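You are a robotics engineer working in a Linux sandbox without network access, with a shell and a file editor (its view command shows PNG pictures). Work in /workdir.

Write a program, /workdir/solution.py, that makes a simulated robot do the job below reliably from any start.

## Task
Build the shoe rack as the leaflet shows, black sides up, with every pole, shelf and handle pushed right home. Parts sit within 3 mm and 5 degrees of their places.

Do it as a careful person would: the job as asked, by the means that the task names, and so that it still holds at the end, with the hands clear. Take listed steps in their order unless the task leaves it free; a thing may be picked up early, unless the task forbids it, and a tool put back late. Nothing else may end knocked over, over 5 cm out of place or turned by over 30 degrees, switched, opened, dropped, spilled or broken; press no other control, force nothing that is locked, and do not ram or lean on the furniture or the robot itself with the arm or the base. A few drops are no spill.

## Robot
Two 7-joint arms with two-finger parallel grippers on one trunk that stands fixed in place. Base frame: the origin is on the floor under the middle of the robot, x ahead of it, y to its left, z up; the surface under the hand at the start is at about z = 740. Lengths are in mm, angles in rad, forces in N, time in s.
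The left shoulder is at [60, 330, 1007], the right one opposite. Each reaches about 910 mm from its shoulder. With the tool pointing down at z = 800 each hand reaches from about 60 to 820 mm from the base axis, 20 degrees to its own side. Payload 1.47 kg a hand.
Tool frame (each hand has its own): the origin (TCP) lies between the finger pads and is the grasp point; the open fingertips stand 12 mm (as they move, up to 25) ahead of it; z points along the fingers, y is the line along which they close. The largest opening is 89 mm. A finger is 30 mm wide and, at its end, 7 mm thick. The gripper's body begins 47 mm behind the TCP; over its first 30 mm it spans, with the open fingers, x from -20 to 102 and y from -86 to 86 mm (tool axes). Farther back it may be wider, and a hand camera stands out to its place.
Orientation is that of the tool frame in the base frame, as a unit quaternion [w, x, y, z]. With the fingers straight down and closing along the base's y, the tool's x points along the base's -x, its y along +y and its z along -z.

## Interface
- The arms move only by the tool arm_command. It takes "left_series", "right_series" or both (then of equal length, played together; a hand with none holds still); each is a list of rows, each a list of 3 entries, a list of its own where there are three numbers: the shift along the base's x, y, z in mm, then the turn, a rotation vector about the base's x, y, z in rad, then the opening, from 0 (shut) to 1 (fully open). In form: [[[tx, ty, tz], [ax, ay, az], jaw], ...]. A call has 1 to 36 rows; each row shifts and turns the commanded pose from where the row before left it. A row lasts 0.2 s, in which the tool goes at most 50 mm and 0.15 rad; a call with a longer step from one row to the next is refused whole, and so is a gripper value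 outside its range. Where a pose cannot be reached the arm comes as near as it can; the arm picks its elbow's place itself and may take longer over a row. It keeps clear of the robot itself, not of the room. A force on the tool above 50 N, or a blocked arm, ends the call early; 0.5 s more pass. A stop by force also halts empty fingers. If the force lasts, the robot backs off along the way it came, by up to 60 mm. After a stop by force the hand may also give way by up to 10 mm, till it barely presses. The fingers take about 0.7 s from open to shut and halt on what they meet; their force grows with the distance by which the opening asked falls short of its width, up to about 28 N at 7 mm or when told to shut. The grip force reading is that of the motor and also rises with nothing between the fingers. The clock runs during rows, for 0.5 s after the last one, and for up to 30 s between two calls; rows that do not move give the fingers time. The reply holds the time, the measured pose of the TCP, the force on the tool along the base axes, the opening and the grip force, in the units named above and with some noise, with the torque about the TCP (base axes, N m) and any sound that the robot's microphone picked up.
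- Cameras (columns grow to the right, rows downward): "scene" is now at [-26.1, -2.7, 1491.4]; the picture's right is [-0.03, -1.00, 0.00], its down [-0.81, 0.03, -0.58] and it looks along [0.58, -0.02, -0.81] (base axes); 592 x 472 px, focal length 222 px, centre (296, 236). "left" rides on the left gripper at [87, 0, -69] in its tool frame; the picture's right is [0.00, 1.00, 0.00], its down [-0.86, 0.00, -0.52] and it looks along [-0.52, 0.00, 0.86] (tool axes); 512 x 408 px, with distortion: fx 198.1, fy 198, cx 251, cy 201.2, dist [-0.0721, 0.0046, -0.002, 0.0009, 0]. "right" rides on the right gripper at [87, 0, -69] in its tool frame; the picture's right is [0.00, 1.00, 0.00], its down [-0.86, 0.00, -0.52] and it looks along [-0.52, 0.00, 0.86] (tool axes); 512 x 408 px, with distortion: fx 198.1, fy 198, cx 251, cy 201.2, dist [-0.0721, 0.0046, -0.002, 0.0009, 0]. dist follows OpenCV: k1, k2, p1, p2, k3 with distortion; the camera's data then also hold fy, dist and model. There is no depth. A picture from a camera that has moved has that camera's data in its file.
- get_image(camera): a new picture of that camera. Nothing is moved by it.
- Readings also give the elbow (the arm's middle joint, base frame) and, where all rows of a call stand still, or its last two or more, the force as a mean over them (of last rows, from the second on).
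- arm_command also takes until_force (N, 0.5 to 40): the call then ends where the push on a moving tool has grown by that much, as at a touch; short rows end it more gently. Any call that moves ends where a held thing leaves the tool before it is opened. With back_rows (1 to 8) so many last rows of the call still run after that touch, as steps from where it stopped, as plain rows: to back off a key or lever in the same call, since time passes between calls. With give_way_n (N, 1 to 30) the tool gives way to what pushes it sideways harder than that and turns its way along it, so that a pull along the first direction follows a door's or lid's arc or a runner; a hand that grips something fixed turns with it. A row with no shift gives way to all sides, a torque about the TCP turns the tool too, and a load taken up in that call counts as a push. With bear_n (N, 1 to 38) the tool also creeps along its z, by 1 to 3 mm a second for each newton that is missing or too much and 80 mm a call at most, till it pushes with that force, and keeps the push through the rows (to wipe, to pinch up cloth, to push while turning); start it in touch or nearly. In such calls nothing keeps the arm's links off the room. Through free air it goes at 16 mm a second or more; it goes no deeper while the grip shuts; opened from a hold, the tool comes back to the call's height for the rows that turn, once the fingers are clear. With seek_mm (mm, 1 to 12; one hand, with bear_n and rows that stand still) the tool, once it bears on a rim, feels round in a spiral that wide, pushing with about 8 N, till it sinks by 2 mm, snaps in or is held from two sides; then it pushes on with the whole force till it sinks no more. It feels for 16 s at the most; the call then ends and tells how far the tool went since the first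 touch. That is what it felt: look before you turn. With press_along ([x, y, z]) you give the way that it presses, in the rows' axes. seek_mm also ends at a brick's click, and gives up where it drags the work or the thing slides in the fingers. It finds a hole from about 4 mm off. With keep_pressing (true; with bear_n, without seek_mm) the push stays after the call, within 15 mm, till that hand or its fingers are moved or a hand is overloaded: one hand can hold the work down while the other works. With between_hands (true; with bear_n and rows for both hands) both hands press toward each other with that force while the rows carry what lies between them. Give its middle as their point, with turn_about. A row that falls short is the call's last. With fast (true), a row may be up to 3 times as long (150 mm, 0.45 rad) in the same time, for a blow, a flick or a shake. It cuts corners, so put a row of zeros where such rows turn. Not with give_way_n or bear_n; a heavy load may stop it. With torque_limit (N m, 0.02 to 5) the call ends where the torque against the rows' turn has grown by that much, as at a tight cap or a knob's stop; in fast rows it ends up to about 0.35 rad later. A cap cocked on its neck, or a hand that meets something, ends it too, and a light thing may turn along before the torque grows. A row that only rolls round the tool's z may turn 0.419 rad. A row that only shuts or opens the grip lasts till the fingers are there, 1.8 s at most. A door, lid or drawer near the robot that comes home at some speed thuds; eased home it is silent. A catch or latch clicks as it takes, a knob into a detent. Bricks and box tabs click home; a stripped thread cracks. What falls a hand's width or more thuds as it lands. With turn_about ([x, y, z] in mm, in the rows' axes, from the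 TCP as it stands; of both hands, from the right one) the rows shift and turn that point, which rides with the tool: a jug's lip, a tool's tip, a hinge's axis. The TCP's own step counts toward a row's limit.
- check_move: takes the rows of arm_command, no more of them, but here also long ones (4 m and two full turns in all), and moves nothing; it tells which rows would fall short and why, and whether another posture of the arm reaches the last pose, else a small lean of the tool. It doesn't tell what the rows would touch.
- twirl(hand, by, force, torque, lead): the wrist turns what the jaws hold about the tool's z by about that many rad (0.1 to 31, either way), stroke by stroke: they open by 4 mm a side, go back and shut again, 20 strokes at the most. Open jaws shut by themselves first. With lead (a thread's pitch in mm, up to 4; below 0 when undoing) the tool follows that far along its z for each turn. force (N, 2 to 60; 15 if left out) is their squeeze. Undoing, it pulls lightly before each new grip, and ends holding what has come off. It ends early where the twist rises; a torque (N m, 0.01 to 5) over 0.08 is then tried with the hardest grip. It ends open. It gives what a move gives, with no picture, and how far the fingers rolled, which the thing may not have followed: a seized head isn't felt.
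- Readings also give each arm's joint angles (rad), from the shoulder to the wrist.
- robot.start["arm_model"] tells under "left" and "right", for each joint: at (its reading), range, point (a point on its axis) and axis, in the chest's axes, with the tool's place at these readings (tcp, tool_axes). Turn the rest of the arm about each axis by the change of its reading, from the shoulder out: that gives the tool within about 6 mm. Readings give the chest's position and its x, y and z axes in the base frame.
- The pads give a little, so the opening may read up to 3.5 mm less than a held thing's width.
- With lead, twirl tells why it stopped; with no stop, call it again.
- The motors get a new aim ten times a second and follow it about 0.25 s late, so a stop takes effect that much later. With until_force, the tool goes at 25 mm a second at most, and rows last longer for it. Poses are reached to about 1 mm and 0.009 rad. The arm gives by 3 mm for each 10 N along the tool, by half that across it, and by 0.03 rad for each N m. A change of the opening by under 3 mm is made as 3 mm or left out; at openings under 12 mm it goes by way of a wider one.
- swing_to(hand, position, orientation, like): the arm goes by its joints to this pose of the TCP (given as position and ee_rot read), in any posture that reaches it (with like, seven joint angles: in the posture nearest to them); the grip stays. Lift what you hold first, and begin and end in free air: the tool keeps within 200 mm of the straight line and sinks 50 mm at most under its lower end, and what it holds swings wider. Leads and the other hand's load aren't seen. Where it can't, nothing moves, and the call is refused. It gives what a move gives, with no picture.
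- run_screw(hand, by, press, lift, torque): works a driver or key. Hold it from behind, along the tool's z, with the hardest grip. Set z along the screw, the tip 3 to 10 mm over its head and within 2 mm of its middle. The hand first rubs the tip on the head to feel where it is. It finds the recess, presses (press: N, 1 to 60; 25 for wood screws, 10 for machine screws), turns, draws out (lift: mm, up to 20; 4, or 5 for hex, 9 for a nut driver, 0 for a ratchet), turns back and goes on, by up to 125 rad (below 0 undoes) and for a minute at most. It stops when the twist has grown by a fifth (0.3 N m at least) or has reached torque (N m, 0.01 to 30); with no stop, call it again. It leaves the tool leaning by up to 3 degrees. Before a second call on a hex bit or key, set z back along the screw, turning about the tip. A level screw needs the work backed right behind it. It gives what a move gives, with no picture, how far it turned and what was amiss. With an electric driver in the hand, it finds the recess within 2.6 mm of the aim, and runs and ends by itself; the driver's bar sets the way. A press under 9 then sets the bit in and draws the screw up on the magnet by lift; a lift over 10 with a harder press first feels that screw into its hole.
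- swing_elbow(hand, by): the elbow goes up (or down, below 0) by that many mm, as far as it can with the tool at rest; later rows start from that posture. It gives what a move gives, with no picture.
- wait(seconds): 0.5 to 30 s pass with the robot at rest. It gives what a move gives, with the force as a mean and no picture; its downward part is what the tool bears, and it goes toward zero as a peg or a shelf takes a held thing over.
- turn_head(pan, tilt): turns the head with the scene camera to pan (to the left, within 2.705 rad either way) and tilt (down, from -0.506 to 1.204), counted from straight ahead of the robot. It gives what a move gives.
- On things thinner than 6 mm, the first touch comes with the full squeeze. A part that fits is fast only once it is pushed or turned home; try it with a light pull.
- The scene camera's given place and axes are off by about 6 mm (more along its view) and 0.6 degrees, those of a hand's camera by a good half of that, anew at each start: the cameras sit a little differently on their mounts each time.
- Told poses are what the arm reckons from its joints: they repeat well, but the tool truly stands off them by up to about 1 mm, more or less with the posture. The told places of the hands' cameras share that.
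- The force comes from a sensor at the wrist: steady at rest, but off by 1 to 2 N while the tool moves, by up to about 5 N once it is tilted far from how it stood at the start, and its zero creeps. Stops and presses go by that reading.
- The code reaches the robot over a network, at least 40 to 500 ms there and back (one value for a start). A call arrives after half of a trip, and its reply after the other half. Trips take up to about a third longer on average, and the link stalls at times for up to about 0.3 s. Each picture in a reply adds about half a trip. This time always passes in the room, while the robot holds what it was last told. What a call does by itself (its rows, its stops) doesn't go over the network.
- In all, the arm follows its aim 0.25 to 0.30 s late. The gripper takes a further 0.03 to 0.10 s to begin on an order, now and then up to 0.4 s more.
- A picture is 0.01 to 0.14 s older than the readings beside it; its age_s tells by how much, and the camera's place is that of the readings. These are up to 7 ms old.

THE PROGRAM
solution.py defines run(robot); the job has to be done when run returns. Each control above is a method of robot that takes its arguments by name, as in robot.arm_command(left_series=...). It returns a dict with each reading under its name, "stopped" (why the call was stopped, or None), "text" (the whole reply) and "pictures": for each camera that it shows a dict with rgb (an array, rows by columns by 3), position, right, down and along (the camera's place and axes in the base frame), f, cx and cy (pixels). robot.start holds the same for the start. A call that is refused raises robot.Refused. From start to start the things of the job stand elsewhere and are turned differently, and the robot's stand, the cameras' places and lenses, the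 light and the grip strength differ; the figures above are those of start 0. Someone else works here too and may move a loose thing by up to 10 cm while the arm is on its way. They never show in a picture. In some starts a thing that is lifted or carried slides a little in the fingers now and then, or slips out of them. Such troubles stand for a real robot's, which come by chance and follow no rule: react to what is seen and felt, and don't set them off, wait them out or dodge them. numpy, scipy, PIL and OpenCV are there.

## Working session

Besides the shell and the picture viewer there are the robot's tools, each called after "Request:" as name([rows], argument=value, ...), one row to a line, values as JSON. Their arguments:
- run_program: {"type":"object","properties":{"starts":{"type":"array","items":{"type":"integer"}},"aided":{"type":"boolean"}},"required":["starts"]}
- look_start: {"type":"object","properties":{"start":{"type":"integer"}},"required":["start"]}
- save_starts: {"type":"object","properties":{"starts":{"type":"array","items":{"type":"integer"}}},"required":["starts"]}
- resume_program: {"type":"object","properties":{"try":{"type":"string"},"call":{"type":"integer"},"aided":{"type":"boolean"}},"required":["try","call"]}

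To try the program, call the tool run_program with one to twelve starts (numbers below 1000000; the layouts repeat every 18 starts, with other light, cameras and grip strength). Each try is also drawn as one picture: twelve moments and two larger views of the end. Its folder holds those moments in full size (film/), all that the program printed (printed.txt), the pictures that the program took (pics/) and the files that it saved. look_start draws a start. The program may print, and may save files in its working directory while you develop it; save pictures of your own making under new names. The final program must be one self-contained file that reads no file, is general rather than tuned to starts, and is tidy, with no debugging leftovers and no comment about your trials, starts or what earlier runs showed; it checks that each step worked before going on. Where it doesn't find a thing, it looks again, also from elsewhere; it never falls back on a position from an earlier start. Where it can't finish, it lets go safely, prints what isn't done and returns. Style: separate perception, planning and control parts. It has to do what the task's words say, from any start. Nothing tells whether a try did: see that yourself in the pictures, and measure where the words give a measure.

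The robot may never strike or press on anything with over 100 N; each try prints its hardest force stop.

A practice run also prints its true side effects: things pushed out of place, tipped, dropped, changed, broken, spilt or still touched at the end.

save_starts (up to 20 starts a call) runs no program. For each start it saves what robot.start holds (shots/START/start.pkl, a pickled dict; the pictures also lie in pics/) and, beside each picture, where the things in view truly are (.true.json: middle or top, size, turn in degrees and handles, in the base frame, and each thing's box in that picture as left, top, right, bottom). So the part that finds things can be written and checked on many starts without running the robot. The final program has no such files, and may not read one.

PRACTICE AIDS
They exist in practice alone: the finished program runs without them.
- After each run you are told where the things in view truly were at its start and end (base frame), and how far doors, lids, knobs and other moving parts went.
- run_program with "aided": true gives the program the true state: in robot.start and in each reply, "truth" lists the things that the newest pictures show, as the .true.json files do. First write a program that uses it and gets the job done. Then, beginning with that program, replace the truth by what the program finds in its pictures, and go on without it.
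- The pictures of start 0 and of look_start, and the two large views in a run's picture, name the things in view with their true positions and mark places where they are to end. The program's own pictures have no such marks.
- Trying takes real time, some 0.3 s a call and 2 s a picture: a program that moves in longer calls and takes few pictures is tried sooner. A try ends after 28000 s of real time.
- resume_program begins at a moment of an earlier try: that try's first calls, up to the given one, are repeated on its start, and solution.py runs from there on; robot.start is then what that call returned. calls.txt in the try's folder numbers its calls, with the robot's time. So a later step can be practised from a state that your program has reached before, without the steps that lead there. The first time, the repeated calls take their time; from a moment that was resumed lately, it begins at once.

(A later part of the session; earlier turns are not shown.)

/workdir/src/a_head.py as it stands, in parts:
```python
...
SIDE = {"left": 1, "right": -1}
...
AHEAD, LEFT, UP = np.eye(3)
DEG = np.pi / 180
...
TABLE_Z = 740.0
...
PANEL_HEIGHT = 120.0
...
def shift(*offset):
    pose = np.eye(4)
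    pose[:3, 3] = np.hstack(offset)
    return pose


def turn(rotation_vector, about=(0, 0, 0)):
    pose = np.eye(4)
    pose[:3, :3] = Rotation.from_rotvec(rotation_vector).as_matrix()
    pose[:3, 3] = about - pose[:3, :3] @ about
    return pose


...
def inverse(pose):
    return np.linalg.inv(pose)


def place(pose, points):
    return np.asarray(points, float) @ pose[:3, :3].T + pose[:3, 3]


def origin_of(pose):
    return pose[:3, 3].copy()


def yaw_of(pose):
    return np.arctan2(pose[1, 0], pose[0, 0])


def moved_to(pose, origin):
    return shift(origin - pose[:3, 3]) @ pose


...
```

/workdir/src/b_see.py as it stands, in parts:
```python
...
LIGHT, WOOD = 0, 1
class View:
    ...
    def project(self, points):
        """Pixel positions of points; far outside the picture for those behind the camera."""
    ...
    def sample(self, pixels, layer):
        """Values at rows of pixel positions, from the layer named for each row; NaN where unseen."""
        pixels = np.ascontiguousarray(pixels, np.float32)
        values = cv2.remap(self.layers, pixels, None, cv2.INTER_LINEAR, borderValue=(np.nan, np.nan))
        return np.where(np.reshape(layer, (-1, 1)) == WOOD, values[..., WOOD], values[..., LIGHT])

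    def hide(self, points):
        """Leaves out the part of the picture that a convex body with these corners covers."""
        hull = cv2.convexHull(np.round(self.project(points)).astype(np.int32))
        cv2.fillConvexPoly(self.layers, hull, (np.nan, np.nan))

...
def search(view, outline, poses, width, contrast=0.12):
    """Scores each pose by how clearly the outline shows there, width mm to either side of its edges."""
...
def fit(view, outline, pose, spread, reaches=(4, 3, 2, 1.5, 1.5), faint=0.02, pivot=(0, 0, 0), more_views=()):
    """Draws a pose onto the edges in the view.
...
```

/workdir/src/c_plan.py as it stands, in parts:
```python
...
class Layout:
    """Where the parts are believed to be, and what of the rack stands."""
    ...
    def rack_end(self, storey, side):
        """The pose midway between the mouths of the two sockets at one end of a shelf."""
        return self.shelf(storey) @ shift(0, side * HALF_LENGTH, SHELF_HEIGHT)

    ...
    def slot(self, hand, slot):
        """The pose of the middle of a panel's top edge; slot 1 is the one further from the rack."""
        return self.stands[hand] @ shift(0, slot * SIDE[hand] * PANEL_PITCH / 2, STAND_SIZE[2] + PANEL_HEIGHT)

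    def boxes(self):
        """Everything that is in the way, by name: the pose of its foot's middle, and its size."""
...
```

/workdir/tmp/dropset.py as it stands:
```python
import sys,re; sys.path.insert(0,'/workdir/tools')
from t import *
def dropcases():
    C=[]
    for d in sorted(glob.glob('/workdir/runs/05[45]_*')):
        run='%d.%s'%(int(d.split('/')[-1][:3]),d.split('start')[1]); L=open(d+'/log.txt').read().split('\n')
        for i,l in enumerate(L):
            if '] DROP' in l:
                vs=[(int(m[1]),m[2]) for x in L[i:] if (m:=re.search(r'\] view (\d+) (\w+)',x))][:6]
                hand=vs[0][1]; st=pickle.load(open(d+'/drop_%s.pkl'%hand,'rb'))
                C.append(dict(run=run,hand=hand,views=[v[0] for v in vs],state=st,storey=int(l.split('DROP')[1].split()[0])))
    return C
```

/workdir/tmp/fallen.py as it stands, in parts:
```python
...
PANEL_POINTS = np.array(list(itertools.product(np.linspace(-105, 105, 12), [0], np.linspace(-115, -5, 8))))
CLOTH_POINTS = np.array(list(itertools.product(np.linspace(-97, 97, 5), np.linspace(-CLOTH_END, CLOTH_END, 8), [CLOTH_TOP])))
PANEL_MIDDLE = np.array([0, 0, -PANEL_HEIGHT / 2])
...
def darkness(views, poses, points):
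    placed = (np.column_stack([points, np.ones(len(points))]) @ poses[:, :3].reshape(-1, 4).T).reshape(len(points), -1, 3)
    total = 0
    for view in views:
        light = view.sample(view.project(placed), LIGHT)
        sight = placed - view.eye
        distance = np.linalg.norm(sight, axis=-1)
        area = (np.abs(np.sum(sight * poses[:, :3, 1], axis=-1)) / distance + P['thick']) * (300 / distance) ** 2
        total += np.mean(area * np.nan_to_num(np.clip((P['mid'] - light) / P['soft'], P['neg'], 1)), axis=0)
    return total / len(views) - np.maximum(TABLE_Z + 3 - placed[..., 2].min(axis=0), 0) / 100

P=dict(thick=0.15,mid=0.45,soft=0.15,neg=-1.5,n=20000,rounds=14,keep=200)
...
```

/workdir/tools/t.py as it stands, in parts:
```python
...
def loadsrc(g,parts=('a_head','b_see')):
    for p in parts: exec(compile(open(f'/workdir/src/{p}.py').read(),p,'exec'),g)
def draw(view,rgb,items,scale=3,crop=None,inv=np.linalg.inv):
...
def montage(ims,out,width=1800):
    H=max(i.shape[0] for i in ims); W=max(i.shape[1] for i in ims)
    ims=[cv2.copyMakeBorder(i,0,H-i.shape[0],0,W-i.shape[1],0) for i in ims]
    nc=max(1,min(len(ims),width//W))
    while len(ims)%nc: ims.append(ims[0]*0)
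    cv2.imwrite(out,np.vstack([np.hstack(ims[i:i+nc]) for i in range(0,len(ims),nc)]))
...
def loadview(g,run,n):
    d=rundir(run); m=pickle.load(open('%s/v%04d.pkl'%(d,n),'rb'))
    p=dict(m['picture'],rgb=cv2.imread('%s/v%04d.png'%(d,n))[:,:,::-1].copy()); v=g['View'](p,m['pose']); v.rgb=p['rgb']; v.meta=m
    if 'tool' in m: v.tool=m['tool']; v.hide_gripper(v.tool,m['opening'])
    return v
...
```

Request:
run_program(starts=[117,118,119,120])

```text
start 117: the program ran to its end; ended at 1181 s after 768 calls; force stops 0; side effects: none; picture: runs/065_start117/film.png
truly, at the start (base frame, mm): cloth shelf middle [480.0, -70.0, 763.0], turned -90.0 degrees; cloth shelf middle [475.0, 405.0, 763.0], turned 0.0 degrees; cloth shelf middle [462.0, -534.0, 763.0], turned 7.0 degrees; steel pole middle [665.0, 95.0, 825.0], turned -93.0 degrees; steel pole middle [665.0, 44.0, 825.0], turned -93.0 degrees; steel pole middle [660.0, -3.0, 825.0], turned -93.0 degrees; steel pole middle [657.0, -54.0, 825.0], turned -93.0 degrees; sleeved panel middle [555.0, 204.0, 812.0], turned -86.0 degrees; sleeved panel middle [552.0, -315.0, 812.0], turned -91.0 degrees; steel pole middle [655.0, -104.0, 825.0], turned -93.0 degrees; steel pole middle [655.0, -152.0, 825.0], turned -93.0 degrees; steel pole middle [653.0, -206.0, 825.0], turned -93.0 degrees; steel pole middle [650.0, -254.0, 825.0], turned -93.0 degrees; sleeved panel middle [552.0, 254.0, 812.0], turned -86.0 degrees; sleeved panel middle [551.0, -365.0, 812.0], turned -91.0 degrees; rack handle middle [292.0, 93.0, 748.0], turned -6.0 degrees
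truly, at the end (base frame, mm): cloth shelf middle [483.0, -72.0, 763.0], turned -90.0 degrees; cloth shelf middle [483.0, -72.0, 934.0], turned -90.0 degrees; cloth shelf middle [482.0, -72.0, 1105.0], turned 90.0 degrees; sleeved panel middle [483.0, 132.0, 846.0], turned -90.0 degrees; sleeved panel middle [484.0, -274.0, 846.0], turned -90.0 degrees; steel pole middle [382.0, -274.0, 1019.0], turned -96.0 degrees; sleeved panel middle [481.0, 131.0, 1017.0], turned -90.0 degrees; sleeved panel middle [484.0, -274.0, 1017.0], turned -89.0 degrees; rack handle middle [482.0, 131.0, 1152.0], turned 90.0 degrees; rack handle middle [483.0, -274.0, 1151.0], turned -90.0 degrees
The shoe rack is built.

start 118: the program ran to its end; ended at 1283 s after 772 calls; force stops 0; side effects: none; picture: runs/065_start118/film.png
truly, at the start (base frame, mm): cloth shelf middle [480.0, -20.0, 763.0], turned -90.0 degrees; cloth shelf middle [446.0, 461.0, 763.0], turned -3.0 degrees; cloth shelf middle [549.0, -495.0, 763.0], turned 0.0 degrees; steel pole middle [695.0, 138.0, 825.0], turned -97.0 degrees; steel pole middle [691.0, 88.0, 825.0], turned -97.0 degrees; steel pole middle [683.0, 41.0, 825.0], turned -97.0 degrees; steel pole middle [677.0, -9.0, 825.0], turned -97.0 degrees; sleeved panel middle [524.0, 239.0, 812.0], turned -97.0 degrees; sleeved panel middle [523.0, -288.0, 812.0], turned -85.0 degrees; steel pole middle [671.0, -59.0, 825.0], turned -97.0 degrees; steel pole middle [668.0, -107.0, 825.0], turned -97.0 degrees; steel pole middle [663.0, -161.0, 825.0], turned -97.0 degrees; steel pole middle [657.0, -208.0, 825.0], turned -97.0 degrees; sleeved panel middle [530.0, 289.0, 812.0], turned -97.0 degrees; sleeved panel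 middle [527.0, -337.0, 812.0], turned -85.0 degrees; rack handle middle [299.0, 176.0, 748.0], turned -9.0 degrees
truly, at the end (base frame, mm): cloth shelf middle [486.0, -24.0, 763.0], turned -90.0 degrees; cloth shelf middle [486.0, -24.0, 934.0], turned -90.0 degrees; cloth shelf middle [485.0, -24.0, 1105.0], turned 90.0 degrees; sleeved panel middle [487.0, 179.0, 846.0], turned -90.0 degrees; sleeved panel middle [484.0, -226.0, 846.0], turned -91.0 degrees; steel pole middle [383.0, -226.0, 1019.0], turned -111.0 degrees; sleeved panel middle [486.0, 178.0, 1017.0], turned -90.0 degrees; sleeved panel middle [485.0, -225.0, 1017.0], turned -90.0 degrees; rack handle middle [486.0, 179.0, 1152.0], turned 90.0 degrees; rack handle middle [484.0, -226.0, 1151.0], turned -90.0 degrees
The shoe rack is built.

start 119: the program ran to its end; ended at 1385 s after 777 calls; force stops 0; side effects: none; picture: runs/065_start119/film.png
truly, at the start (base frame, mm): cloth shelf middle [474.0, -136.0, 763.0], turned -90.0 degrees; cloth shelf middle [481.0, 337.0, 763.0], turned -1.0 degrees; cloth shelf middle [504.0, -596.0, 763.0], turned 4.0 degrees; steel pole middle [683.0, 42.0, 825.0], turned -91.0 degrees; steel pole middle [685.0, -9.0, 825.0], turned -91.0 degrees; steel pole middle [682.0, -56.0, 825.0], turned -91.0 degrees; steel pole middle [681.0, -107.0, 825.0], turned -91.0 degrees; sleeved panel middle [552.0, 136.0, 812.0], turned -91.0 degrees; sleeved panel middle [522.0, -382.0, 812.0], turned -91.0 degrees; steel pole middle [680.0, -157.0, 825.0], turned -91.0 degrees; steel pole middle [682.0, -205.0, 825.0], turned -91.0 degrees; steel pole middle [682.0, -259.0, 825.0], turned -91.0 degrees; steel pole middle [681.0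, -307.0, 825.0], turned -91.0 degrees; sleeved panel middle [553.0, 186.0, 812.0], turned -91.0 degrees; sleeved panel middle [522.0, -432.0, 812.0], turned -91.0 degrees; rack handle middle [282.0, 2.0, 748.0], turned -6.0 degrees
truly, at the end (base frame, mm): cloth shelf middle [476.0, -136.0, 763.0], turned -90.0 degrees; cloth shelf middle [476.0, -136.0, 934.0], turned -90.0 degrees; cloth shelf middle [476.0, -137.0, 1105.0], turned 90.0 degrees; sleeved panel middle [476.0, 66.0, 846.0], turned -90.0 degrees; sleeved panel middle [476.0, -339.0, 846.0], turned -90.0 degrees; sleeved panel middle [475.0, 67.0, 1017.0], turned -90.0 degrees; sleeved panel middle [477.0, -339.0, 1017.0], turned -90.0 degrees; rack handle middle [475.0, 66.0, 1152.0], turned 90.0 degrees; rack handle middle [476.0, -339.0, 1151.0], turned -90.0 degrees
The shoe rack is built.

start 120: the program ran to its end; ended at 1188 s after 798 calls; force stops 0; side effects: none; picture: runs/065_start120/film.png
truly, at the start (base frame, mm): cloth shelf middle [498.0, 65.0, 763.0], turned -91.0 degrees; cloth shelf middle [472.0, 522.0, 763.0], turned 0.0 degrees; cloth shelf middle [562.0, -409.0, 763.0], turned -178.0 degrees; steel pole middle [717.0, 195.0, 825.0], turned -97.0 degrees; steel pole middle [713.0, 144.0, 825.0], turned -96.0 degrees; steel pole middle [706.0, 97.0, 825.0], turned -96.0 degrees; steel pole middle [700.0, 47.0, 825.0], turned -96.0 degrees; sleeved panel middle [483.0, 327.0, 812.0], turned -91.0 degrees; sleeved panel middle [510.0, -196.0, 812.0], turned -96.0 degrees; steel pole middle [694.0, -3.0, 825.0], turned -96.0 degrees; steel pole middle [692.0, -51.0, 825.0], turned -96.0 degrees; steel pole middle [687.0, -105.0, 825.0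], turned -97.0 degrees; steel pole middle [681.0, -152.0, 825.0], turned -96.0 degrees; sleeved panel middle [484.0, 377.0, 812.0], turned -91.0 degrees; sleeved panel middle [505.0, -246.0, 812.0], turned -96.0 degrees; rack handle middle [294.0, 208.0, 748.0], turned -1.0 degrees
truly, at the end (base frame, mm): cloth shelf middle [500.0, 67.0, 763.0], turned -91.0 degrees; cloth shelf middle [500.0, 67.0, 934.0], turned -91.0 degrees; cloth shelf middle [499.0, 67.0, 1105.0], turned -91.0 degrees; sleeved panel middle [504.0, 269.0, 846.0], turned -91.0 degrees; sleeved panel middle [497.0, -135.0, 846.0], turned -91.0 degrees; steel pole middle [394.0, -134.0, 1019.0], turned -116.0 degrees; sleeved panel middle [502.0, 269.0, 1017.0], turned -91.0 degrees; sleeved panel middle [496.0, -135.0, 1017.0], turned -91.0 degrees; rack handle middle [503.0, 269.0, 1152.0], turned 89.0 degrees; rack handle middle [496.0, -136.0, 1151.0], turned -91.0 degrees
left panel on shelf 1: the part slipped out of the left hand
shelf 2: the part slipped out of the left hand
The shoe rack is built.
```

View /workdir/runs/065_start120/film.png

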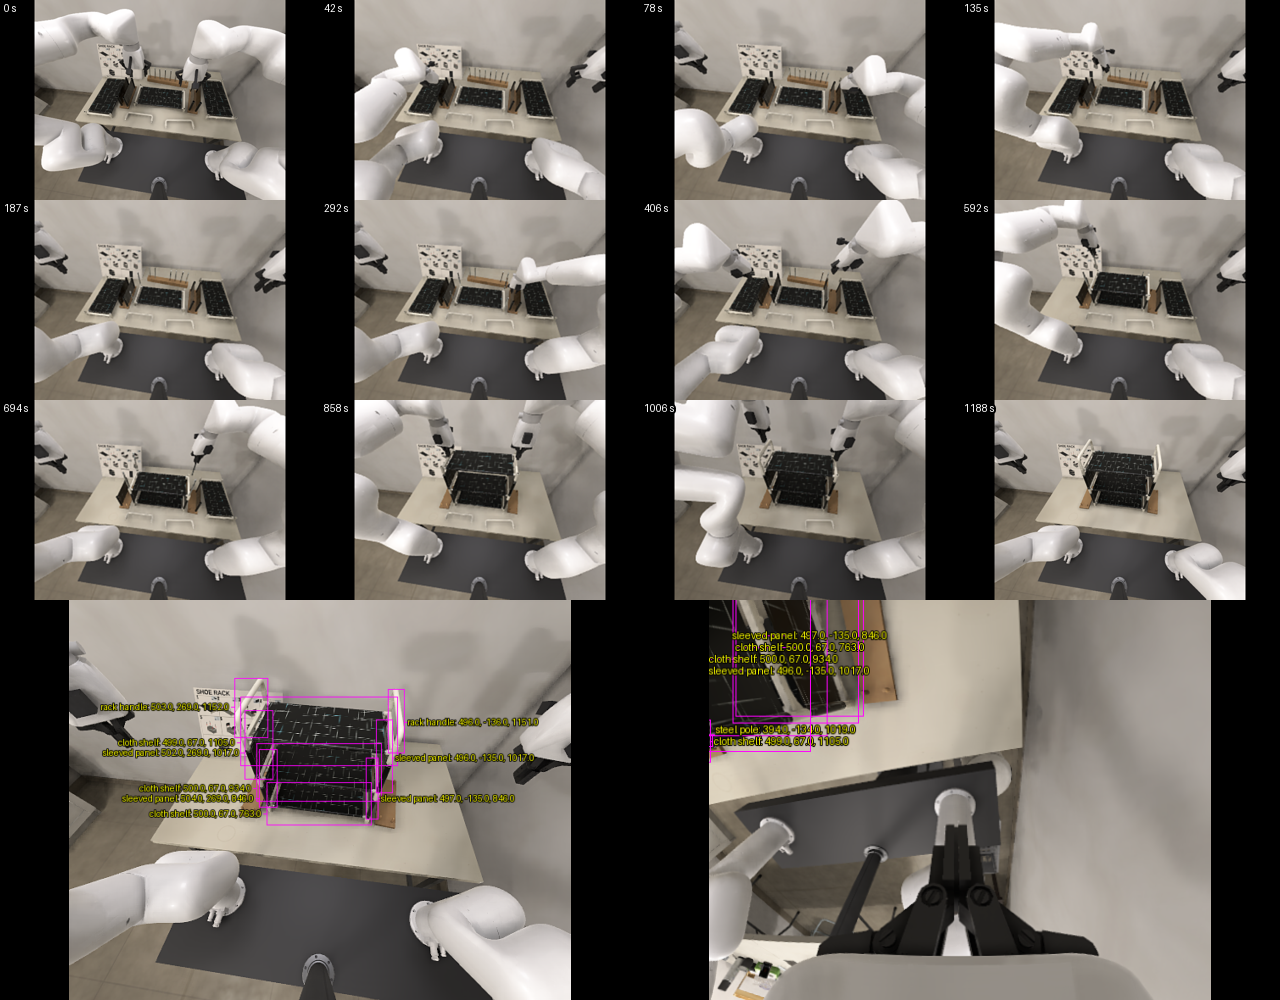

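```bash
cd /workdir && cp solution.py tmp/solution_fallback_065.py && cat tools/t.py
```

```text
import sys,pickle,glob,time,json
import numpy as np, cv2
from scipy.spatial.transform import Rotation
def loadsrc(g,parts=('a_head','b_see')):
    for p in parts: exec(compile(open(f'/workdir/src/{p}.py').read(),p,'exec'),g)
def draw(view,rgb,items,scale=3,crop=None,inv=np.linalg.inv):
    im=cv2.resize(rgb[:,:,::-1],None,fx=scale,fy=scale,interpolation=cv2.INTER_CUBIC)
    m=cv2.resize(np.isnan(view.layers[...,0]).astype(np.uint8),None,fx=scale,fy=scale,interpolation=cv2.INTER_NEAREST)
    cs,_=cv2.findContours(m,cv2.RETR_LIST,cv2.CHAIN_APPROX_NONE); cv2.drawContours(im,cs,-1,(255,128,0),1)
    for k,(outline,pose) in enumerate(items):
        T=inv(pose); rows=outline(T[:3,:3]@view.eye+T[:3,3])
        uv=(view.project(rows[:,:3]@pose[:3,:3].T+pose[:3,3])+0.5)*scale-0.5
        for u,v in uv:
            if abs(u)<9999 and abs(v)<9999: cv2.circle(im,(int(u*16),int(v*16)),16,[(0,0,255),(0,255,0),(0,255,255),(255,0,255)][k%4],-1,cv2.LINE_AA,4)
    if crop: im=im[crop[1]*scale:crop[3]*scale,crop[0]*scale:crop[2]*scale]
    return im
def montage(ims,out,width=1800):
    H=max(i.shape[0] for i in ims); W=max(i.shape[1] for i in ims)
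    ims=[cv2.copyMakeBorder(i,0,H-i.shape[0],0,W-i.shape[1],0) for i in ims]
    nc=max(1,min(len(ims),width//W))
    while len(ims)%nc: ims.append(ims[0]*0)
    cv2.imwrite(out,np.vstack([np.hstack(ims[i:i+nc]) for i in range(0,len(ims),nc)]))
def rundir(run):
    r=str(run).split('.'); return glob.glob('/workdir/runs/%03d_start%s'%(int(r[0]),r[1] if len(r)>1 else '*'))[0]
def loadview(g,run,n):
    d=rundir(run); m=pickle.load(open('%s/v%04d.pkl'%(d,n),'rb'))
    p=dict(m['picture'],rgb=cv2.imread('%s/v%04d.png'%(d,n))[:,:,::-1].copy()); v=g['View'](p,m['pose']); v.rgb=p['rgb']; v.meta=m
    if 'tool' in m: v.tool=m['tool']; v.hide_gripper(v.tool,m['opening'])
    return v
def loadstate(run,step):
    return pickle.load(open(rundir(run)+'/s%02d.pkl'%step,'rb'))
```

```bash
cd /workdir && cat > tmp/d3.py <<'EOF'
import sys; sys.path.insert(0,'/workdir/tmp')
from dropset import *
from multiprocessing import Pool
G={}; loadsrc(G,('a_head','b_see','c_plan')); exec(open('/workdir/tmp/fallen.py').read(),G); globals().update({k:v for k,v in G.items() if not k.startswith('__')})
np.set_printoptions(precision=1,suppress=True,linewidth=200)
C=dropcases()
def truth_of(c,views,L):
    side=SIDE[c['hand']]; known=[place(L.slot(c['hand'],s),PANEL_MIDDLE) for s in L.full_slots[c['hand']]]+[place(L.rack_end(st,sd),60*UP) for st,sd in L.rack_panels]
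    for v in views:
        for t in v.meta['truth']:
            if t['name'].endswith('panel') and (t['centre'][1]-L.rack[1,3])*side>0 and all(np.linalg.norm(t['centre']-k)>12 for k in known): return t
def job(k):
    c=C[k]; L=Layout(); L.__dict__.update(c['state']['layout']); hand=c['hand']
    views=[loadview(G,c['run'],n) for n in c['views']]; t=truth_of(c,views,L); t0=time.process_time()
    masked=[loadview(G,c['run'],n) for n in c['views']]
    for v in masked:
        for name,(foot,size) in L.boxes().items():
            if name[0] in('spare','shelf'): v.hide(place(foot,CLOTH_POINTS*(1.05,1.03,1)))
            if name[0] in('slot','panel'): v.hide(place(foot,[p+(0,y,PANEL_HEIGHT) for p in PANEL_POINTS*(1.08,1,1.04) for y in (-9,9)]))
    mid=(origin_of(L.rack_end(0,SIDE[hand]))+origin_of(L.slot(*c['state']['slot'][1:])))/2; mid[2]=795
    poses,scores=G['search_dark'](masked,PANEL_POINTS-PANEL_MIDDLE,moved_to(L.rack,mid),(60,70,15,0.7,0.1,0.4))
    cands=[]
    for p,s in zip(poses,scores):
        p=p@shift(-PANEL_MIDDLE)
        if p[2,2]<0: p=p@turn(np.pi*AHEAD,PANEL_MIDDLE)
        if all(np.abs(place(p,PANEL_POINTS)-place(q,PANEL_POINTS)).max()>12 for q,_ in cands): cands.append((p,s))
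        if len(cands)>=8: break
    fits=[fit(views[0],panel_outline,p,(4,4,4,.05,.05,.05),(6,5,4,3,2,1.5),pivot=PANEL_MIDDLE,more_views=views[1:])+(s,i) for i,(p,s) in enumerate(cands)]
    p2,sup,s,i=max(fits,key=lambda f:f[1]); pose=cands[i][0]
    def err(p):
        if t is None: return 'no truth %s'%place(p,PANEL_MIDDLE)
        return '%s yaw %.0f tilt %.0f'%(place(p,PANEL_MIDDLE)-t['centre'],(yaw_of(p)/DEG-t['yaw'])%180-90,np.arccos(abs(p[2,2]))/DEG-min(t['tilt'],180-t['tilt']))
    if len(sys.argv)>1:
        montage([draw(m,v.rgb,[(panel_outline,pose),(panel_outline,p2)],2,(60,0,460,300))[::-1,::-1] for v,m in zip(views,masked)],'/workdir/tmp/m.png',2400)
    rel=t and place(inverse(L.rack_end(0,SIDE[hand])),t['centre'])*(1,SIDE[hand],1)
    lean=np.arctan2(p2[:3,2]@L.rack[:3,1]*SIDE[hand],p2[2,2])/DEG
    return '%d %s %s at %s lean %.0f end %.0f tilt %s n%d #%d score %.2f | sup %.2f %s  %.1fs'%(k,c['run'],hand,rel,lean,np.arcsin(p2[2,0])/DEG,t and t['tilt'],len(cands),i,s,sup,err(p2),time.process_time()-t0)
if __name__=='__main__':
    with Pool(2) as Q:
        for r in Q.map(job,list(map(int,sys.argv[1:])) or range(len(C))): print(r)
EOF
OMP_NUM_THREADS=1 python3 tmp/d3.py
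```

```text
0 54.84 right at [-9.7 30.5 25. ] lean -11 end -0 tilt 11 n8 #0 score 0.23 | sup 0.39 [ 1.4  0.3 -0.9] yaw -0 tilt 0  4.1s
1 54.84 left at [14.2 17.9 14. ] lean -17 end 0 tilt 17 n8 #1 score 0.23 | sup 0.44 [ 1.2  0.1 -0.7] yaw -0 tilt -0  4.1s
2 54.85 right at [-21.7  22.7   9. ] lean -34 end 0 tilt 34 n8 #3 score 0.30 | sup 0.47 [-0.3 -0.5  0.3] yaw 1 tilt 1  4.1s
3 54.85 left at [-38.6  16.1  15. ] lean -14 end 0 tilt 14 n8 #5 score 0.15 | sup 0.48 [ 0.5 -0.5 -1.5] yaw -0 tilt -0  4.0s
4 54.86 right at [ 5.4 28.5 24. ] lean -14 end 1 tilt 14 n8 #0 score 0.25 | sup 0.41 [ 0.7 -0.3  0.5] yaw 1 tilt -0  3.9s
5 54.86 left at [-16.9  25.8  17. ] lean -20 end -2 tilt 19 n8 #7 score 0.22 | sup 0.45 [ 0.1 -0.2  0.2] yaw 0 tilt 1  4.0s
6 54.87 right at [23.5 20.8 13. ] lean -24 end -0 tilt 24 n8 #2 score 0.26 | sup 0.43 [ 0.3 -1.  -0.9] yaw -1 tilt 0  3.9s
7 54.87 left at [-7.3 26.8 24. ] lean -16 end 0 tilt 16 n8 #5 score 0.21 | sup 0.49 [ 0.5  0.9 -1.3] yaw -0 tilt -0  3.9s
8 54.88 right at [11.2 47.2 26. ] lean 0 end -0 tilt 0 n8 #0 score 0.21 | sup 0.40 [0.3 0.2 0.3] yaw 1 tilt 0  4.0s
9 54.88 left at [26.  48.7 26. ] lean 0 end 0 tilt 0 n8 #1 score 0.22 | sup 0.37 [-0.9 -0.7 -1.5] yaw -1 tilt 0  4.1s
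10 54.89 right at [46.7 29.3 22. ] lean -24 end 1 tilt 24 n8 #0 score 0.33 | sup 0.42 [1.3 1.1 0.9] yaw 1 tilt 0  4.2s
11 54.89 left at [14.8 18.5 18. ] lean -19 end 2 tilt 19 n8 #3 score 0.26 | sup 0.47 [-0.   0.1 -0.5] yaw -1 tilt 0  4.2s
12 54.90 right at [-0.4 28.5 24. ] lean -15 end 0 tilt 14 n8 #0 score 0.23 | sup 0.42 [ 0.1 -0.5 -0.1] yaw -0 tilt 1  4.2s
13 54.90 left at [ 49.8  59.1 -12. ] lean -88 end -6 tilt 88 n8 #7 score 0.45 | sup 0.44 [-0.4 -0.8  0.1] yaw 73 tilt -0  3.8s
14 54.91 right at [26.  51.5 14. ] lean 0 end 0 tilt 0 n8 #0 score 0.20 | sup 0.41 [-0.5 -1.1 -1.1] yaw -0 tilt 0  3.7s
15 54.91 left at [19.3 53.8 26. ] lean 0 end 0 tilt 0 n8 #1 score 0.21 | sup 0.40 [ 1.3 -0.5 -2.3] yaw -0 tilt 0  4.0s
16 54.92 right at [ 1.4 55.2 26. ] lean 0 end 0 tilt 0 n8 #1 score 0.20 | sup 0.41 [-0.3 -0.5 -1.4] yaw -0 tilt 0  3.9s
17 54.92 left at [12.4 24.5 22. ] lean -21 end 1 tilt 21 n8 #1 score 0.29 | sup 0.45 [-1.  -0.5 -1. ] yaw 0 tilt -0  4.2s
18 54.94 right at [ 3.8 42.7 26. ] lean 0 end 0 tilt 0 n8 #1 score 0.22 | sup 0.42 [ 0.2 -0.9 -0.6] yaw 0 tilt 0  3.9s
19 54.94 left at [52.5 23.2 13. ] lean -21 end 0 tilt 21 n8 #0 score 0.25 | sup 0.47 [-0.3  0.   0.3] yaw -0 tilt 0  3.8s
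20 54.95 right at [-11.1  64.8  26. ] lean 0 end 0 tilt 0 n8 #7 score 0.17 | sup 0.44 [ 0.5 -0.7 -0.8] yaw -0 tilt 0  3.7s
21 54.95 left at [-32.4  29.4  14. ] lean 0 end -0 tilt 0 n8 #1 score 0.17 | sup 0.40 [ 0.2  0.9 -1.4] yaw -0 tilt 0  3.6s
22 54.97 right at [28.8 27.5 18. ] lean -17 end 2 tilt 17 n8 #0 score 0.23 | sup 0.40 [0.6 0.4 0.9] yaw 2 tilt -0  3.7s
23 54.97 left at [10.1 34.2 25. ] lean -9 end 1 tilt 10 n8 #6 score 0.18 | sup 0.39 [-2.3 -0.3 -0.3] yaw -0 tilt -1  3.7s
24 55.100 right at [130.7  53.5   2. ] lean -57 end -4 tilt 57 n8 #4 score 0.23 | sup 0.55 [ 1.2  1.3 -0.2] yaw -4 tilt 0  3.8s
25 55.100 left at [-73.1  18.7  23. ] lean -11 end -5 tilt 11 n8 #0 score 0.07 | sup 0.45 [ 0.1  0.4 -2. ] yaw 0 tilt 1  3.7s
26 55.101 right at [22.5 74.4 26. ] lean 67 end 0 tilt 0 n8 #3 score 0.15 | sup 0.24 [  7.9  31.  -29. ] yaw -1 tilt 67  3.6s
27 55.101 left at [37.  77.6 26. ] lean 0 end -0 tilt 0 n8 #4 score 0.12 | sup 0.50 [-0.4 -0.9  0.3] yaw -1 tilt 0  3.7s
28 55.102 right at [  9.4 106.3  26. ] lean 1 end -0 tilt 0 n8 #5 score 0.08 | sup 0.50 [ 0.5  0.6 -1.6] yaw -1 tilt 1  3.7s
29 55.102 left at [  0.5  70.7 -14. ] lean -91 end 6 tilt 90 n8 #2 score 0.12 | sup 0.45 [ 1.8 -2.6 -3.7] yaw -88 tilt -1  3.8s
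30 55.103 right at [-60.4 225.3  -9. ] lean 11 end -1 tilt 88 n8 #5 score 0.02 | sup 0.21 [61.6 43.5 28.9] yaw -31 tilt -76  3.6s
31 55.103 left at [-14.8  19.3  14. ] lean -0 end 0 tilt 0 n8 #1 score 0.03 | sup 0.40 [ 1.  -0.1 -0.1] yaw -0 tilt 0  3.6s
32 55.104 right at [88.8 50.3 12. ] lean -45 end -3 tilt 45 n8 #7 score 0.20 | sup 0.51 [ 1.3  1.  -0.8] yaw -2 tilt -0  3.6s
33 55.104 left at [88.3 26.6 14. ] lean -6 end 1 tilt 0 n8 #3 score 0.01 | sup 0.22 [-87.9 -14.3   6. ] yaw -1 tilt 6  3.6s
34 55.105 right at [  6.1 107.4 -13. ] lean -88 end -6 tilt 90 n8 #6 score 0.26 | sup 0.53 [ 0.5  0.9 -1.5] yaw 90 tilt -2  3.6s
35 55.105 left at [25.5 51.  12. ] lean -50 end -0 tilt 50 n8 #0 score 0.24 | sup 0.49 [-0.   0.2 -1.1] yaw 0 tilt 0  3.6s
36 55.106 right at [ 9.5 96.8 26. ] lean 1 end 0 tilt 0 n8 #2 score 0.07 | sup 0.55 [1.5 1.1 0.2] yaw 0 tilt 1  3.6s
37 55.106 left at [138.   15.6  20. ] lean -10 end -1 tilt 10 n8 #0 score 0.06 | sup 0.47 [ 1.9 -0.2 -4.1] yaw 1 tilt 0  3.6s
38 55.99 right at [13.  54.7 26. ] lean -32 end 26 tilt 0 n8 #6 score 0.12 | sup 0.21 [ 5.8  1.  22.2] yaw 7 tilt 40  3.6s
39 55.99 left at [ 49.9  73.9 -13. ] lean -90 end -7 tilt 90 n8 #6 score 0.29 | sup 0.44 [ 0.5  0.3 -3.7] yaw -89 tilt -0  3.7s
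```

```bash
cd /workdir && OMP_NUM_THREADS=1 python3 tmp/d3.py 26 && cp tmp/m.png tmp/m26.png && OMP_NUM_THREADS=1 python3 tmp/d3.py 33 && cp tmp/m.png tmp/m33.png
```

```text
26 55.101 right at [22.5 74.4 26. ] lean 67 end 0 tilt 0 n8 #3 score 0.15 | sup 0.24 [  7.9  31.  -29. ] yaw -1 tilt 67  3.9s
33 55.104 left at [88.3 26.6 14. ] lean -6 end 1 tilt 0 n8 #3 score 0.01 | sup 0.22 [-87.9 -14.3   6. ] yaw -1 tilt 6  3.8s
```

View /workdir/tmp/m26.png

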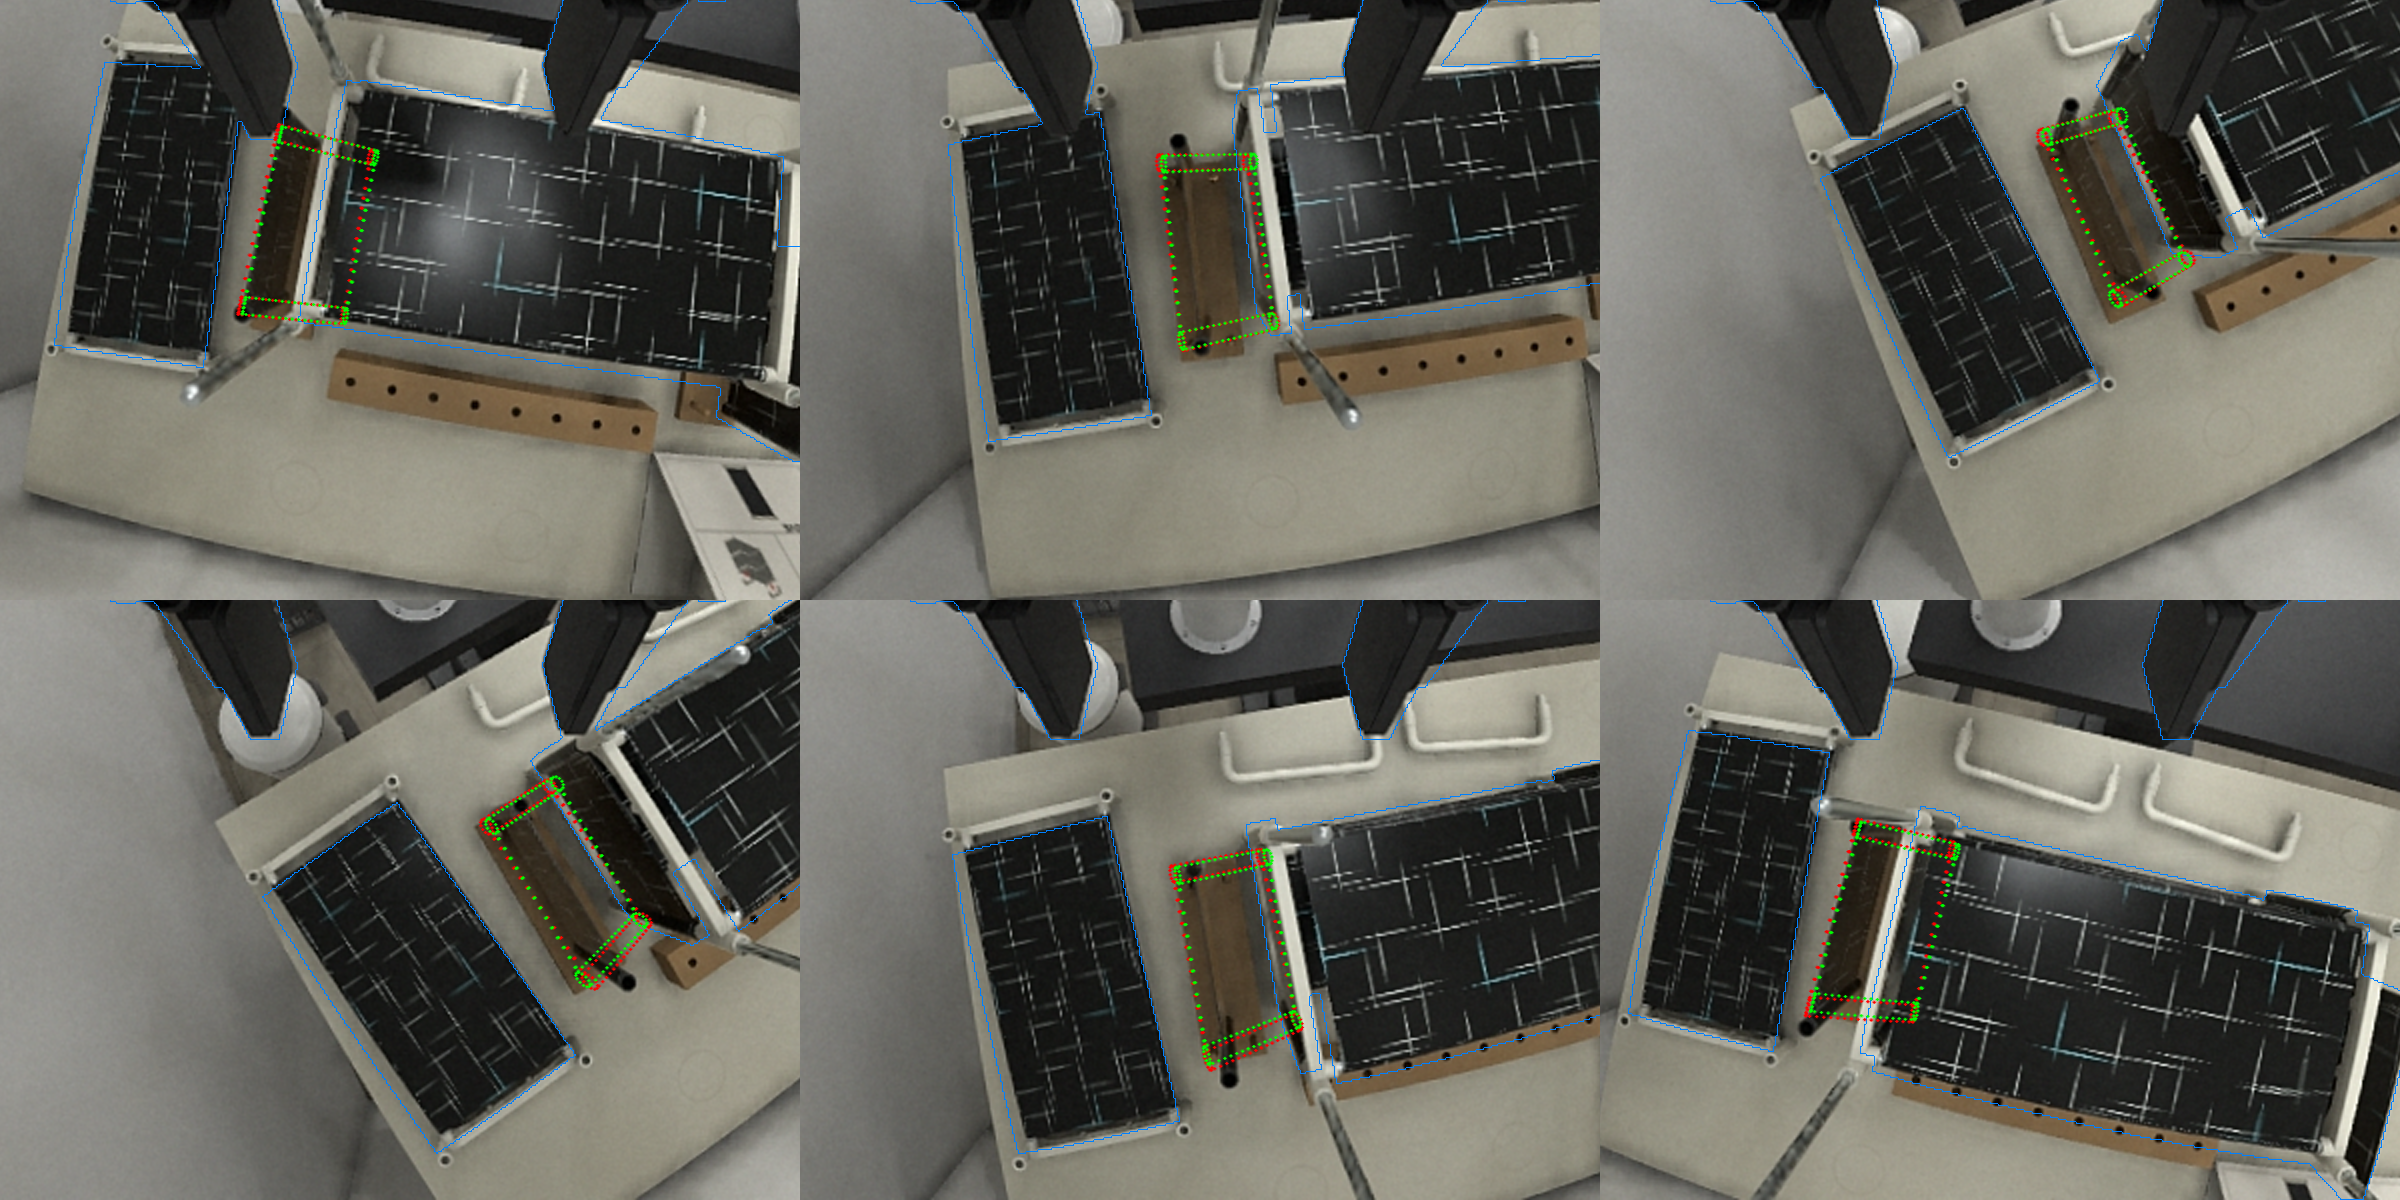

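```bash
cd /workdir && python3 - <<'EOF'
s=open('tmp/d3.py').read()
a=s.index("    poses,scores=G['search_dark']"); b=s.index("    fits=[fit(")
s=s[:a]+'''    cands=[]
    for lean in LEANS:
        poses,scores=G['search_dark'](masked,PANEL_POINTS-PANEL_MIDDLE,moved_to(L.rack,mid*(1,1,0)+(TABLE_Z+20+48*np.cos(lean*DEG))*UP)@turn(lean*DEG*AHEAD),SPREAD)
        p=poses[0]@shift(-PANEL_MIDDLE)
        if p[2,2]<0: p=p@turn(np.pi*AHEAD,PANEL_MIDDLE)
        cands.append((p,scores[0]))
'''+s[b:]
s=s.replace("C=dropcases()","C=dropcases(); exec(os.environ.get('CFG',''))").replace("import sys;","import sys,os;")
open('tmp/d4.py','w').write(s)
EOF
CFG="LEANS=(0,15,-15,35,-35,60,-60,90); SPREAD=(60,60,6,0.12,0.04,0.2); G['P'].update(n=4000,keep=25)" OMP_NUM_THREADS=1 python3 tmp/d4.py
```

```text
0 54.84 right at [-9.7 30.5 25. ] lean -11 end -0 tilt 11 n8 #2 score 0.23 | sup 0.40 [ 1.3  0.3 -0.9] yaw -0 tilt 0  4.2s
1 54.84 left at [14.2 17.9 14. ] lean -17 end 0 tilt 17 n8 #4 score 0.22 | sup 0.44 [ 1.2  0.1 -0.9] yaw -0 tilt -0  4.3s
2 54.85 right at [-21.7  22.7   9. ] lean -34 end 0 tilt 34 n8 #0 score 0.33 | sup 0.46 [-0.4 -0.5  0.1] yaw 1 tilt 0  4.3s
3 54.85 left at [-38.6  16.1  15. ] lean -14 end -0 tilt 14 n8 #3 score 0.17 | sup 0.48 [ 0.4 -0.4 -1.7] yaw 0 tilt -0  4.4s
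4 54.86 right at [ 5.4 28.5 24. ] lean -14 end 1 tilt 14 n8 #6 score 0.21 | sup 0.41 [ 0.7 -0.4  0.4] yaw 1 tilt -0  4.2s
5 54.86 left at [-16.9  25.8  17. ] lean -20 end -2 tilt 19 n8 #4 score 0.25 | sup 0.44 [ 0.1 -0.3 -0.6] yaw 1 tilt 1  4.0s
6 54.87 right at [23.5 20.8 13. ] lean -24 end -0 tilt 24 n8 #6 score 0.27 | sup 0.43 [ 0.4 -1.  -0.9] yaw -1 tilt 0  4.1s
7 54.87 left at [-7.3 26.8 24. ] lean -16 end 0 tilt 16 n8 #0 score 0.25 | sup 0.48 [ 0.4  0.9 -1.3] yaw -0 tilt -0  4.1s
8 54.88 right at [11.2 47.2 26. ] lean 0 end -0 tilt 0 n8 #4 score 0.20 | sup 0.40 [0.3 0.2 0.3] yaw 1 tilt 0  4.2s
9 54.88 left at [26.  48.7 26. ] lean 0 end 0 tilt 0 n8 #0 score 0.22 | sup 0.37 [-0.8 -0.7 -1.6] yaw -1 tilt 0  4.1s
10 54.89 right at [46.7 29.3 22. ] lean -24 end 1 tilt 24 n8 #6 score 0.33 | sup 0.42 [1.3 1.1 0.9] yaw 1 tilt 0  4.0s
11 54.89 left at [14.8 18.5 18. ] lean -19 end 2 tilt 19 n8 #1 score 0.29 | sup 0.47 [ 0.1  0.  -0.6] yaw -1 tilt 0  4.6s
12 54.90 right at [-0.4 28.5 24. ] lean -15 end 0 tilt 14 n8 #2 score 0.23 | sup 0.42 [ 0.1 -0.5 -0.1] yaw -0 tilt 1  4.3s
13 54.90 left at [ 49.8  59.1 -12. ] lean -87 end -6 tilt 88 n8 #6 score 0.47 | sup 0.43 [-0.3 -0.8  0.4] yaw 73 tilt -0  4.3s
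14 54.91 right at [26.  51.5 14. ] lean 1 end 0 tilt 0 n8 #3 score 0.18 | sup 0.44 [-0.3 -0.5 -0.3] yaw -0 tilt 1  4.4s
15 54.91 left at [19.3 53.8 26. ] lean 0 end 0 tilt 0 n8 #2 score 0.22 | sup 0.40 [ 1.2 -0.5 -1.8] yaw -0 tilt 0  4.4s
16 54.92 right at [ 1.4 55.2 26. ] lean -0 end 0 tilt 0 n8 #0 score 0.20 | sup 0.42 [-0.3 -0.5 -1.5] yaw -0 tilt 0  4.8s
17 54.92 left at [12.4 24.5 22. ] lean -21 end 1 tilt 21 n8 #3 score 0.29 | sup 0.45 [-1.  -0.5 -1. ] yaw 0 tilt -0  4.4s
18 54.94 right at [ 3.8 42.7 26. ] lean 0 end 0 tilt 0 n8 #2 score 0.23 | sup 0.42 [ 0.2 -1.  -0.5] yaw 0 tilt 0  4.6s
19 54.94 left at [52.5 23.2 13. ] lean -21 end 0 tilt 21 n8 #4 score 0.23 | sup 0.47 [-0.6 -0.1  0.4] yaw -0 tilt 0  4.6s
20 54.95 right at [-11.1  64.8  26. ] lean 0 end 0 tilt 0 n8 #3 score 0.18 | sup 0.44 [ 0.5 -0.7 -0.7] yaw -0 tilt 0  4.5s
21 54.95 left at [-32.4  29.4  14. ] lean 0 end -0 tilt 0 n8 #2 score 0.19 | sup 0.40 [ 0.2  0.9 -1.6] yaw -0 tilt 0  4.4s
22 54.97 right at [28.8 27.5 18. ] lean -17 end 2 tilt 17 n8 #3 score 0.23 | sup 0.41 [0.6 0.4 0.8] yaw 2 tilt -0  4.4s
23 54.97 left at [10.1 34.2 25. ] lean -9 end -1 tilt 10 n8 #3 score 0.22 | sup 0.38 [-0.2 -0.1 -0.1] yaw -1 tilt -0  4.5s
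24 55.100 right at [130.7  53.5   2. ] lean -57 end -4 tilt 57 n8 #1 score 0.23 | sup 0.55 [ 1.3  1.3 -0.2] yaw -4 tilt 0  4.4s
25 55.100 left at [-73.1  18.7  23. ] lean -11 end -5 tilt 11 n8 #0 score 0.07 | sup 0.45 [ 0.1  0.4 -2.1] yaw 0 tilt 1  4.5s
26 55.101 right at [22.5 74.4 26. ] lean 66 end -3 tilt 0 n8 #5 score 0.15 | sup 0.23 [  5.   30.5 -27.1] yaw -1 tilt 66  4.5s
27 55.101 left at [37.  77.6 26. ] lean -0 end -0 tilt 0 n8 #3 score 0.13 | sup 0.50 [-0.5 -0.9  0.3] yaw -1 tilt 0  4.5s
28 55.102 right at [  9.4 106.3  26. ] lean 1 end 0 tilt 0 n8 #1 score 0.09 | sup 0.50 [ 0.6  0.5 -1.8] yaw -1 tilt 1  4.6s
29 55.102 left at [  0.5  70.7 -14. ] lean 88 end 6 tilt 90 n8 #7 score 0.12 | sup 0.44 [ 1.6 -2.9 -3.9] yaw -88 tilt -2  4.6s
30 55.103 right at [-60.4 225.3  -9. ] lean 96 end 3 tilt 88 n8 #7 score 0.01 | sup 0.29 [ 97.7  -5.5 -17.2] yaw -1 tilt -4  4.5s
31 55.103 left at [-14.8  19.3  14. ] lean -0 end 0 tilt 0 n8 #1 score 0.03 | sup 0.40 [ 1.1 -0.1 -0.2] yaw -0 tilt 0  4.6s
32 55.104 right at [88.8 50.3 12. ] lean -45 end -3 tilt 45 n8 #1 score 0.21 | sup 0.51 [ 1.3  1.  -0.8] yaw -2 tilt -0  4.4s
33 55.104 left at [88.3 26.6 14. ] lean -0 end -0 tilt 0 n8 #2 score 0.02 | sup 0.41 [-0.4 -0.6  1.5] yaw -1 tilt 1  4.4s
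34 55.105 right at [  6.1 107.4 -13. ] lean -88 end -7 tilt 90 n8 #6 score 0.26 | sup 0.53 [ 0.5  0.9 -1.3] yaw 90 tilt -2  4.4s
35 55.105 left at [25.5 51.  12. ] lean -50 end -0 tilt 50 n8 #2 score 0.20 | sup 0.50 [ 0.1  0.2 -0.9] yaw 0 tilt 0  4.7s
36 55.106 right at [ 9.5 96.8 26. ] lean 1 end 0 tilt 0 n8 #1 score 0.08 | sup 0.55 [ 1.6  1.1 -0.1] yaw 1 tilt 1  4.8s
37 55.106 left at [138.   15.6  20. ] lean -10 end -1 tilt 10 n8 #1 score 0.06 | sup 0.47 [ 1.8 -0.2 -4.1] yaw 1 tilt 0  4.6s
38 55.99 right at [13.  54.7 26. ] lean -78 end -5 tilt 0 n8 #6 score 0.12 | sup 0.21 [ 6.5 32.8  1.9] yaw -3 tilt 78  4.6s
39 55.99 left at [ 49.9  73.9 -13. ] lean -90 end -7 tilt 90 n8 #7 score 0.30 | sup 0.44 [ 0.5  0.2 -3.6] yaw -89 tilt -0  4.4s
```

```bash
cd /workdir && python3 - <<'EOF'
s=open('tmp/fallen.py').read()
s=s.replace("light = view.sample(view.project(placed), LIGHT)","pixels = view.project(placed)\n        light = view.sample(pixels, LIGHT) + P['wood'] * view.sample(pixels, WOOD)").replace("P=dict(","P=dict(wood=0,")
open('tmp/fallen.py','w').write(s)
EOF
for w in 0.3 0.5; do echo wood $w; CFG="LEANS=(0,15,-15,35,-35,60,-60,90); SPREAD=(60,60,6,0.12,0.04,0.2); G['P'].update(n=4000,keep=25,wood=$w)" OMP_NUM_THREADS=1 python3 tmp/d4.py | awk '{print}' | python3 -c "
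import sys,re
for l in sys.stdin:
    m=re.search(r'sup (\S+) \[(.*?)\]',l); e=max(abs(float(x)) for x in m[2].split())
    if e>3 or float(m[1])<0.36: print(l,end='')
"; done
```

```text
wood 0.3
29 55.102 left at [  0.5  70.7 -14. ] lean -89 end 7 tilt 90 n8 #3 score 0.12 | sup 0.45 [ 1.1 -0.6 -4.5] yaw -89 tilt -1  4.8s
30 55.103 right at [-60.4 225.3  -9. ] lean 96 end 3 tilt 88 n8 #7 score 0.01 | sup 0.29 [ 97.7  -5.5 -17.2] yaw -1 tilt -4  4.8s
37 55.106 left at [138.   15.6  20. ] lean -10 end -1 tilt 10 n8 #2 score 0.06 | sup 0.47 [ 1.9 -0.2 -4.2] yaw 1 tilt 0  4.7s
39 55.99 left at [ 49.9  73.9 -13. ] lean -90 end -7 tilt 90 n8 #6 score 0.30 | sup 0.44 [ 0.5  0.2 -3.7] yaw -89 tilt -0  5.2s
wood 0.5
28 55.102 right at [  9.4 106.3  26. ] lean 81 end 4 tilt 0 n8 #7 score 0.02 | sup 0.38 [ 121.2 -127.9  -33.6] yaw 7 tilt 81  5.2s
29 55.102 left at [  0.5  70.7 -14. ] lean -89 end 7 tilt 90 n8 #3 score 0.14 | sup 0.46 [ 1.  -0.2 -4.1] yaw -89 tilt -1  5.1s
30 55.103 right at [-60.4 225.3  -9. ] lean 95 end 3 tilt 88 n8 #7 score 0.01 | sup 0.28 [ 97.7  -5.7 -17.1] yaw -1 tilt -3  5.1s
33 55.104 left at [88.3 26.6 14. ] lean -0 end 2 tilt 0 n8 #0 score 0.02 | sup 0.34 [ 0.1 -2.6 -2.9] yaw 0 tilt 2  5.1s
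37 55.106 left at [138.   15.6  20. ] lean -10 end -1 tilt 10 n8 #0 score 0.05 | sup 0.47 [ 1.9 -0.2 -4. ] yaw 1 tilt 0  5.2s
39 55.99 left at [ 49.9  73.9 -13. ] lean -90 end -7 tilt 90 n8 #6 score 0.30 | sup 0.44 [ 0.5  0.2 -3.7] yaw -89 tilt -0  4.9s
```

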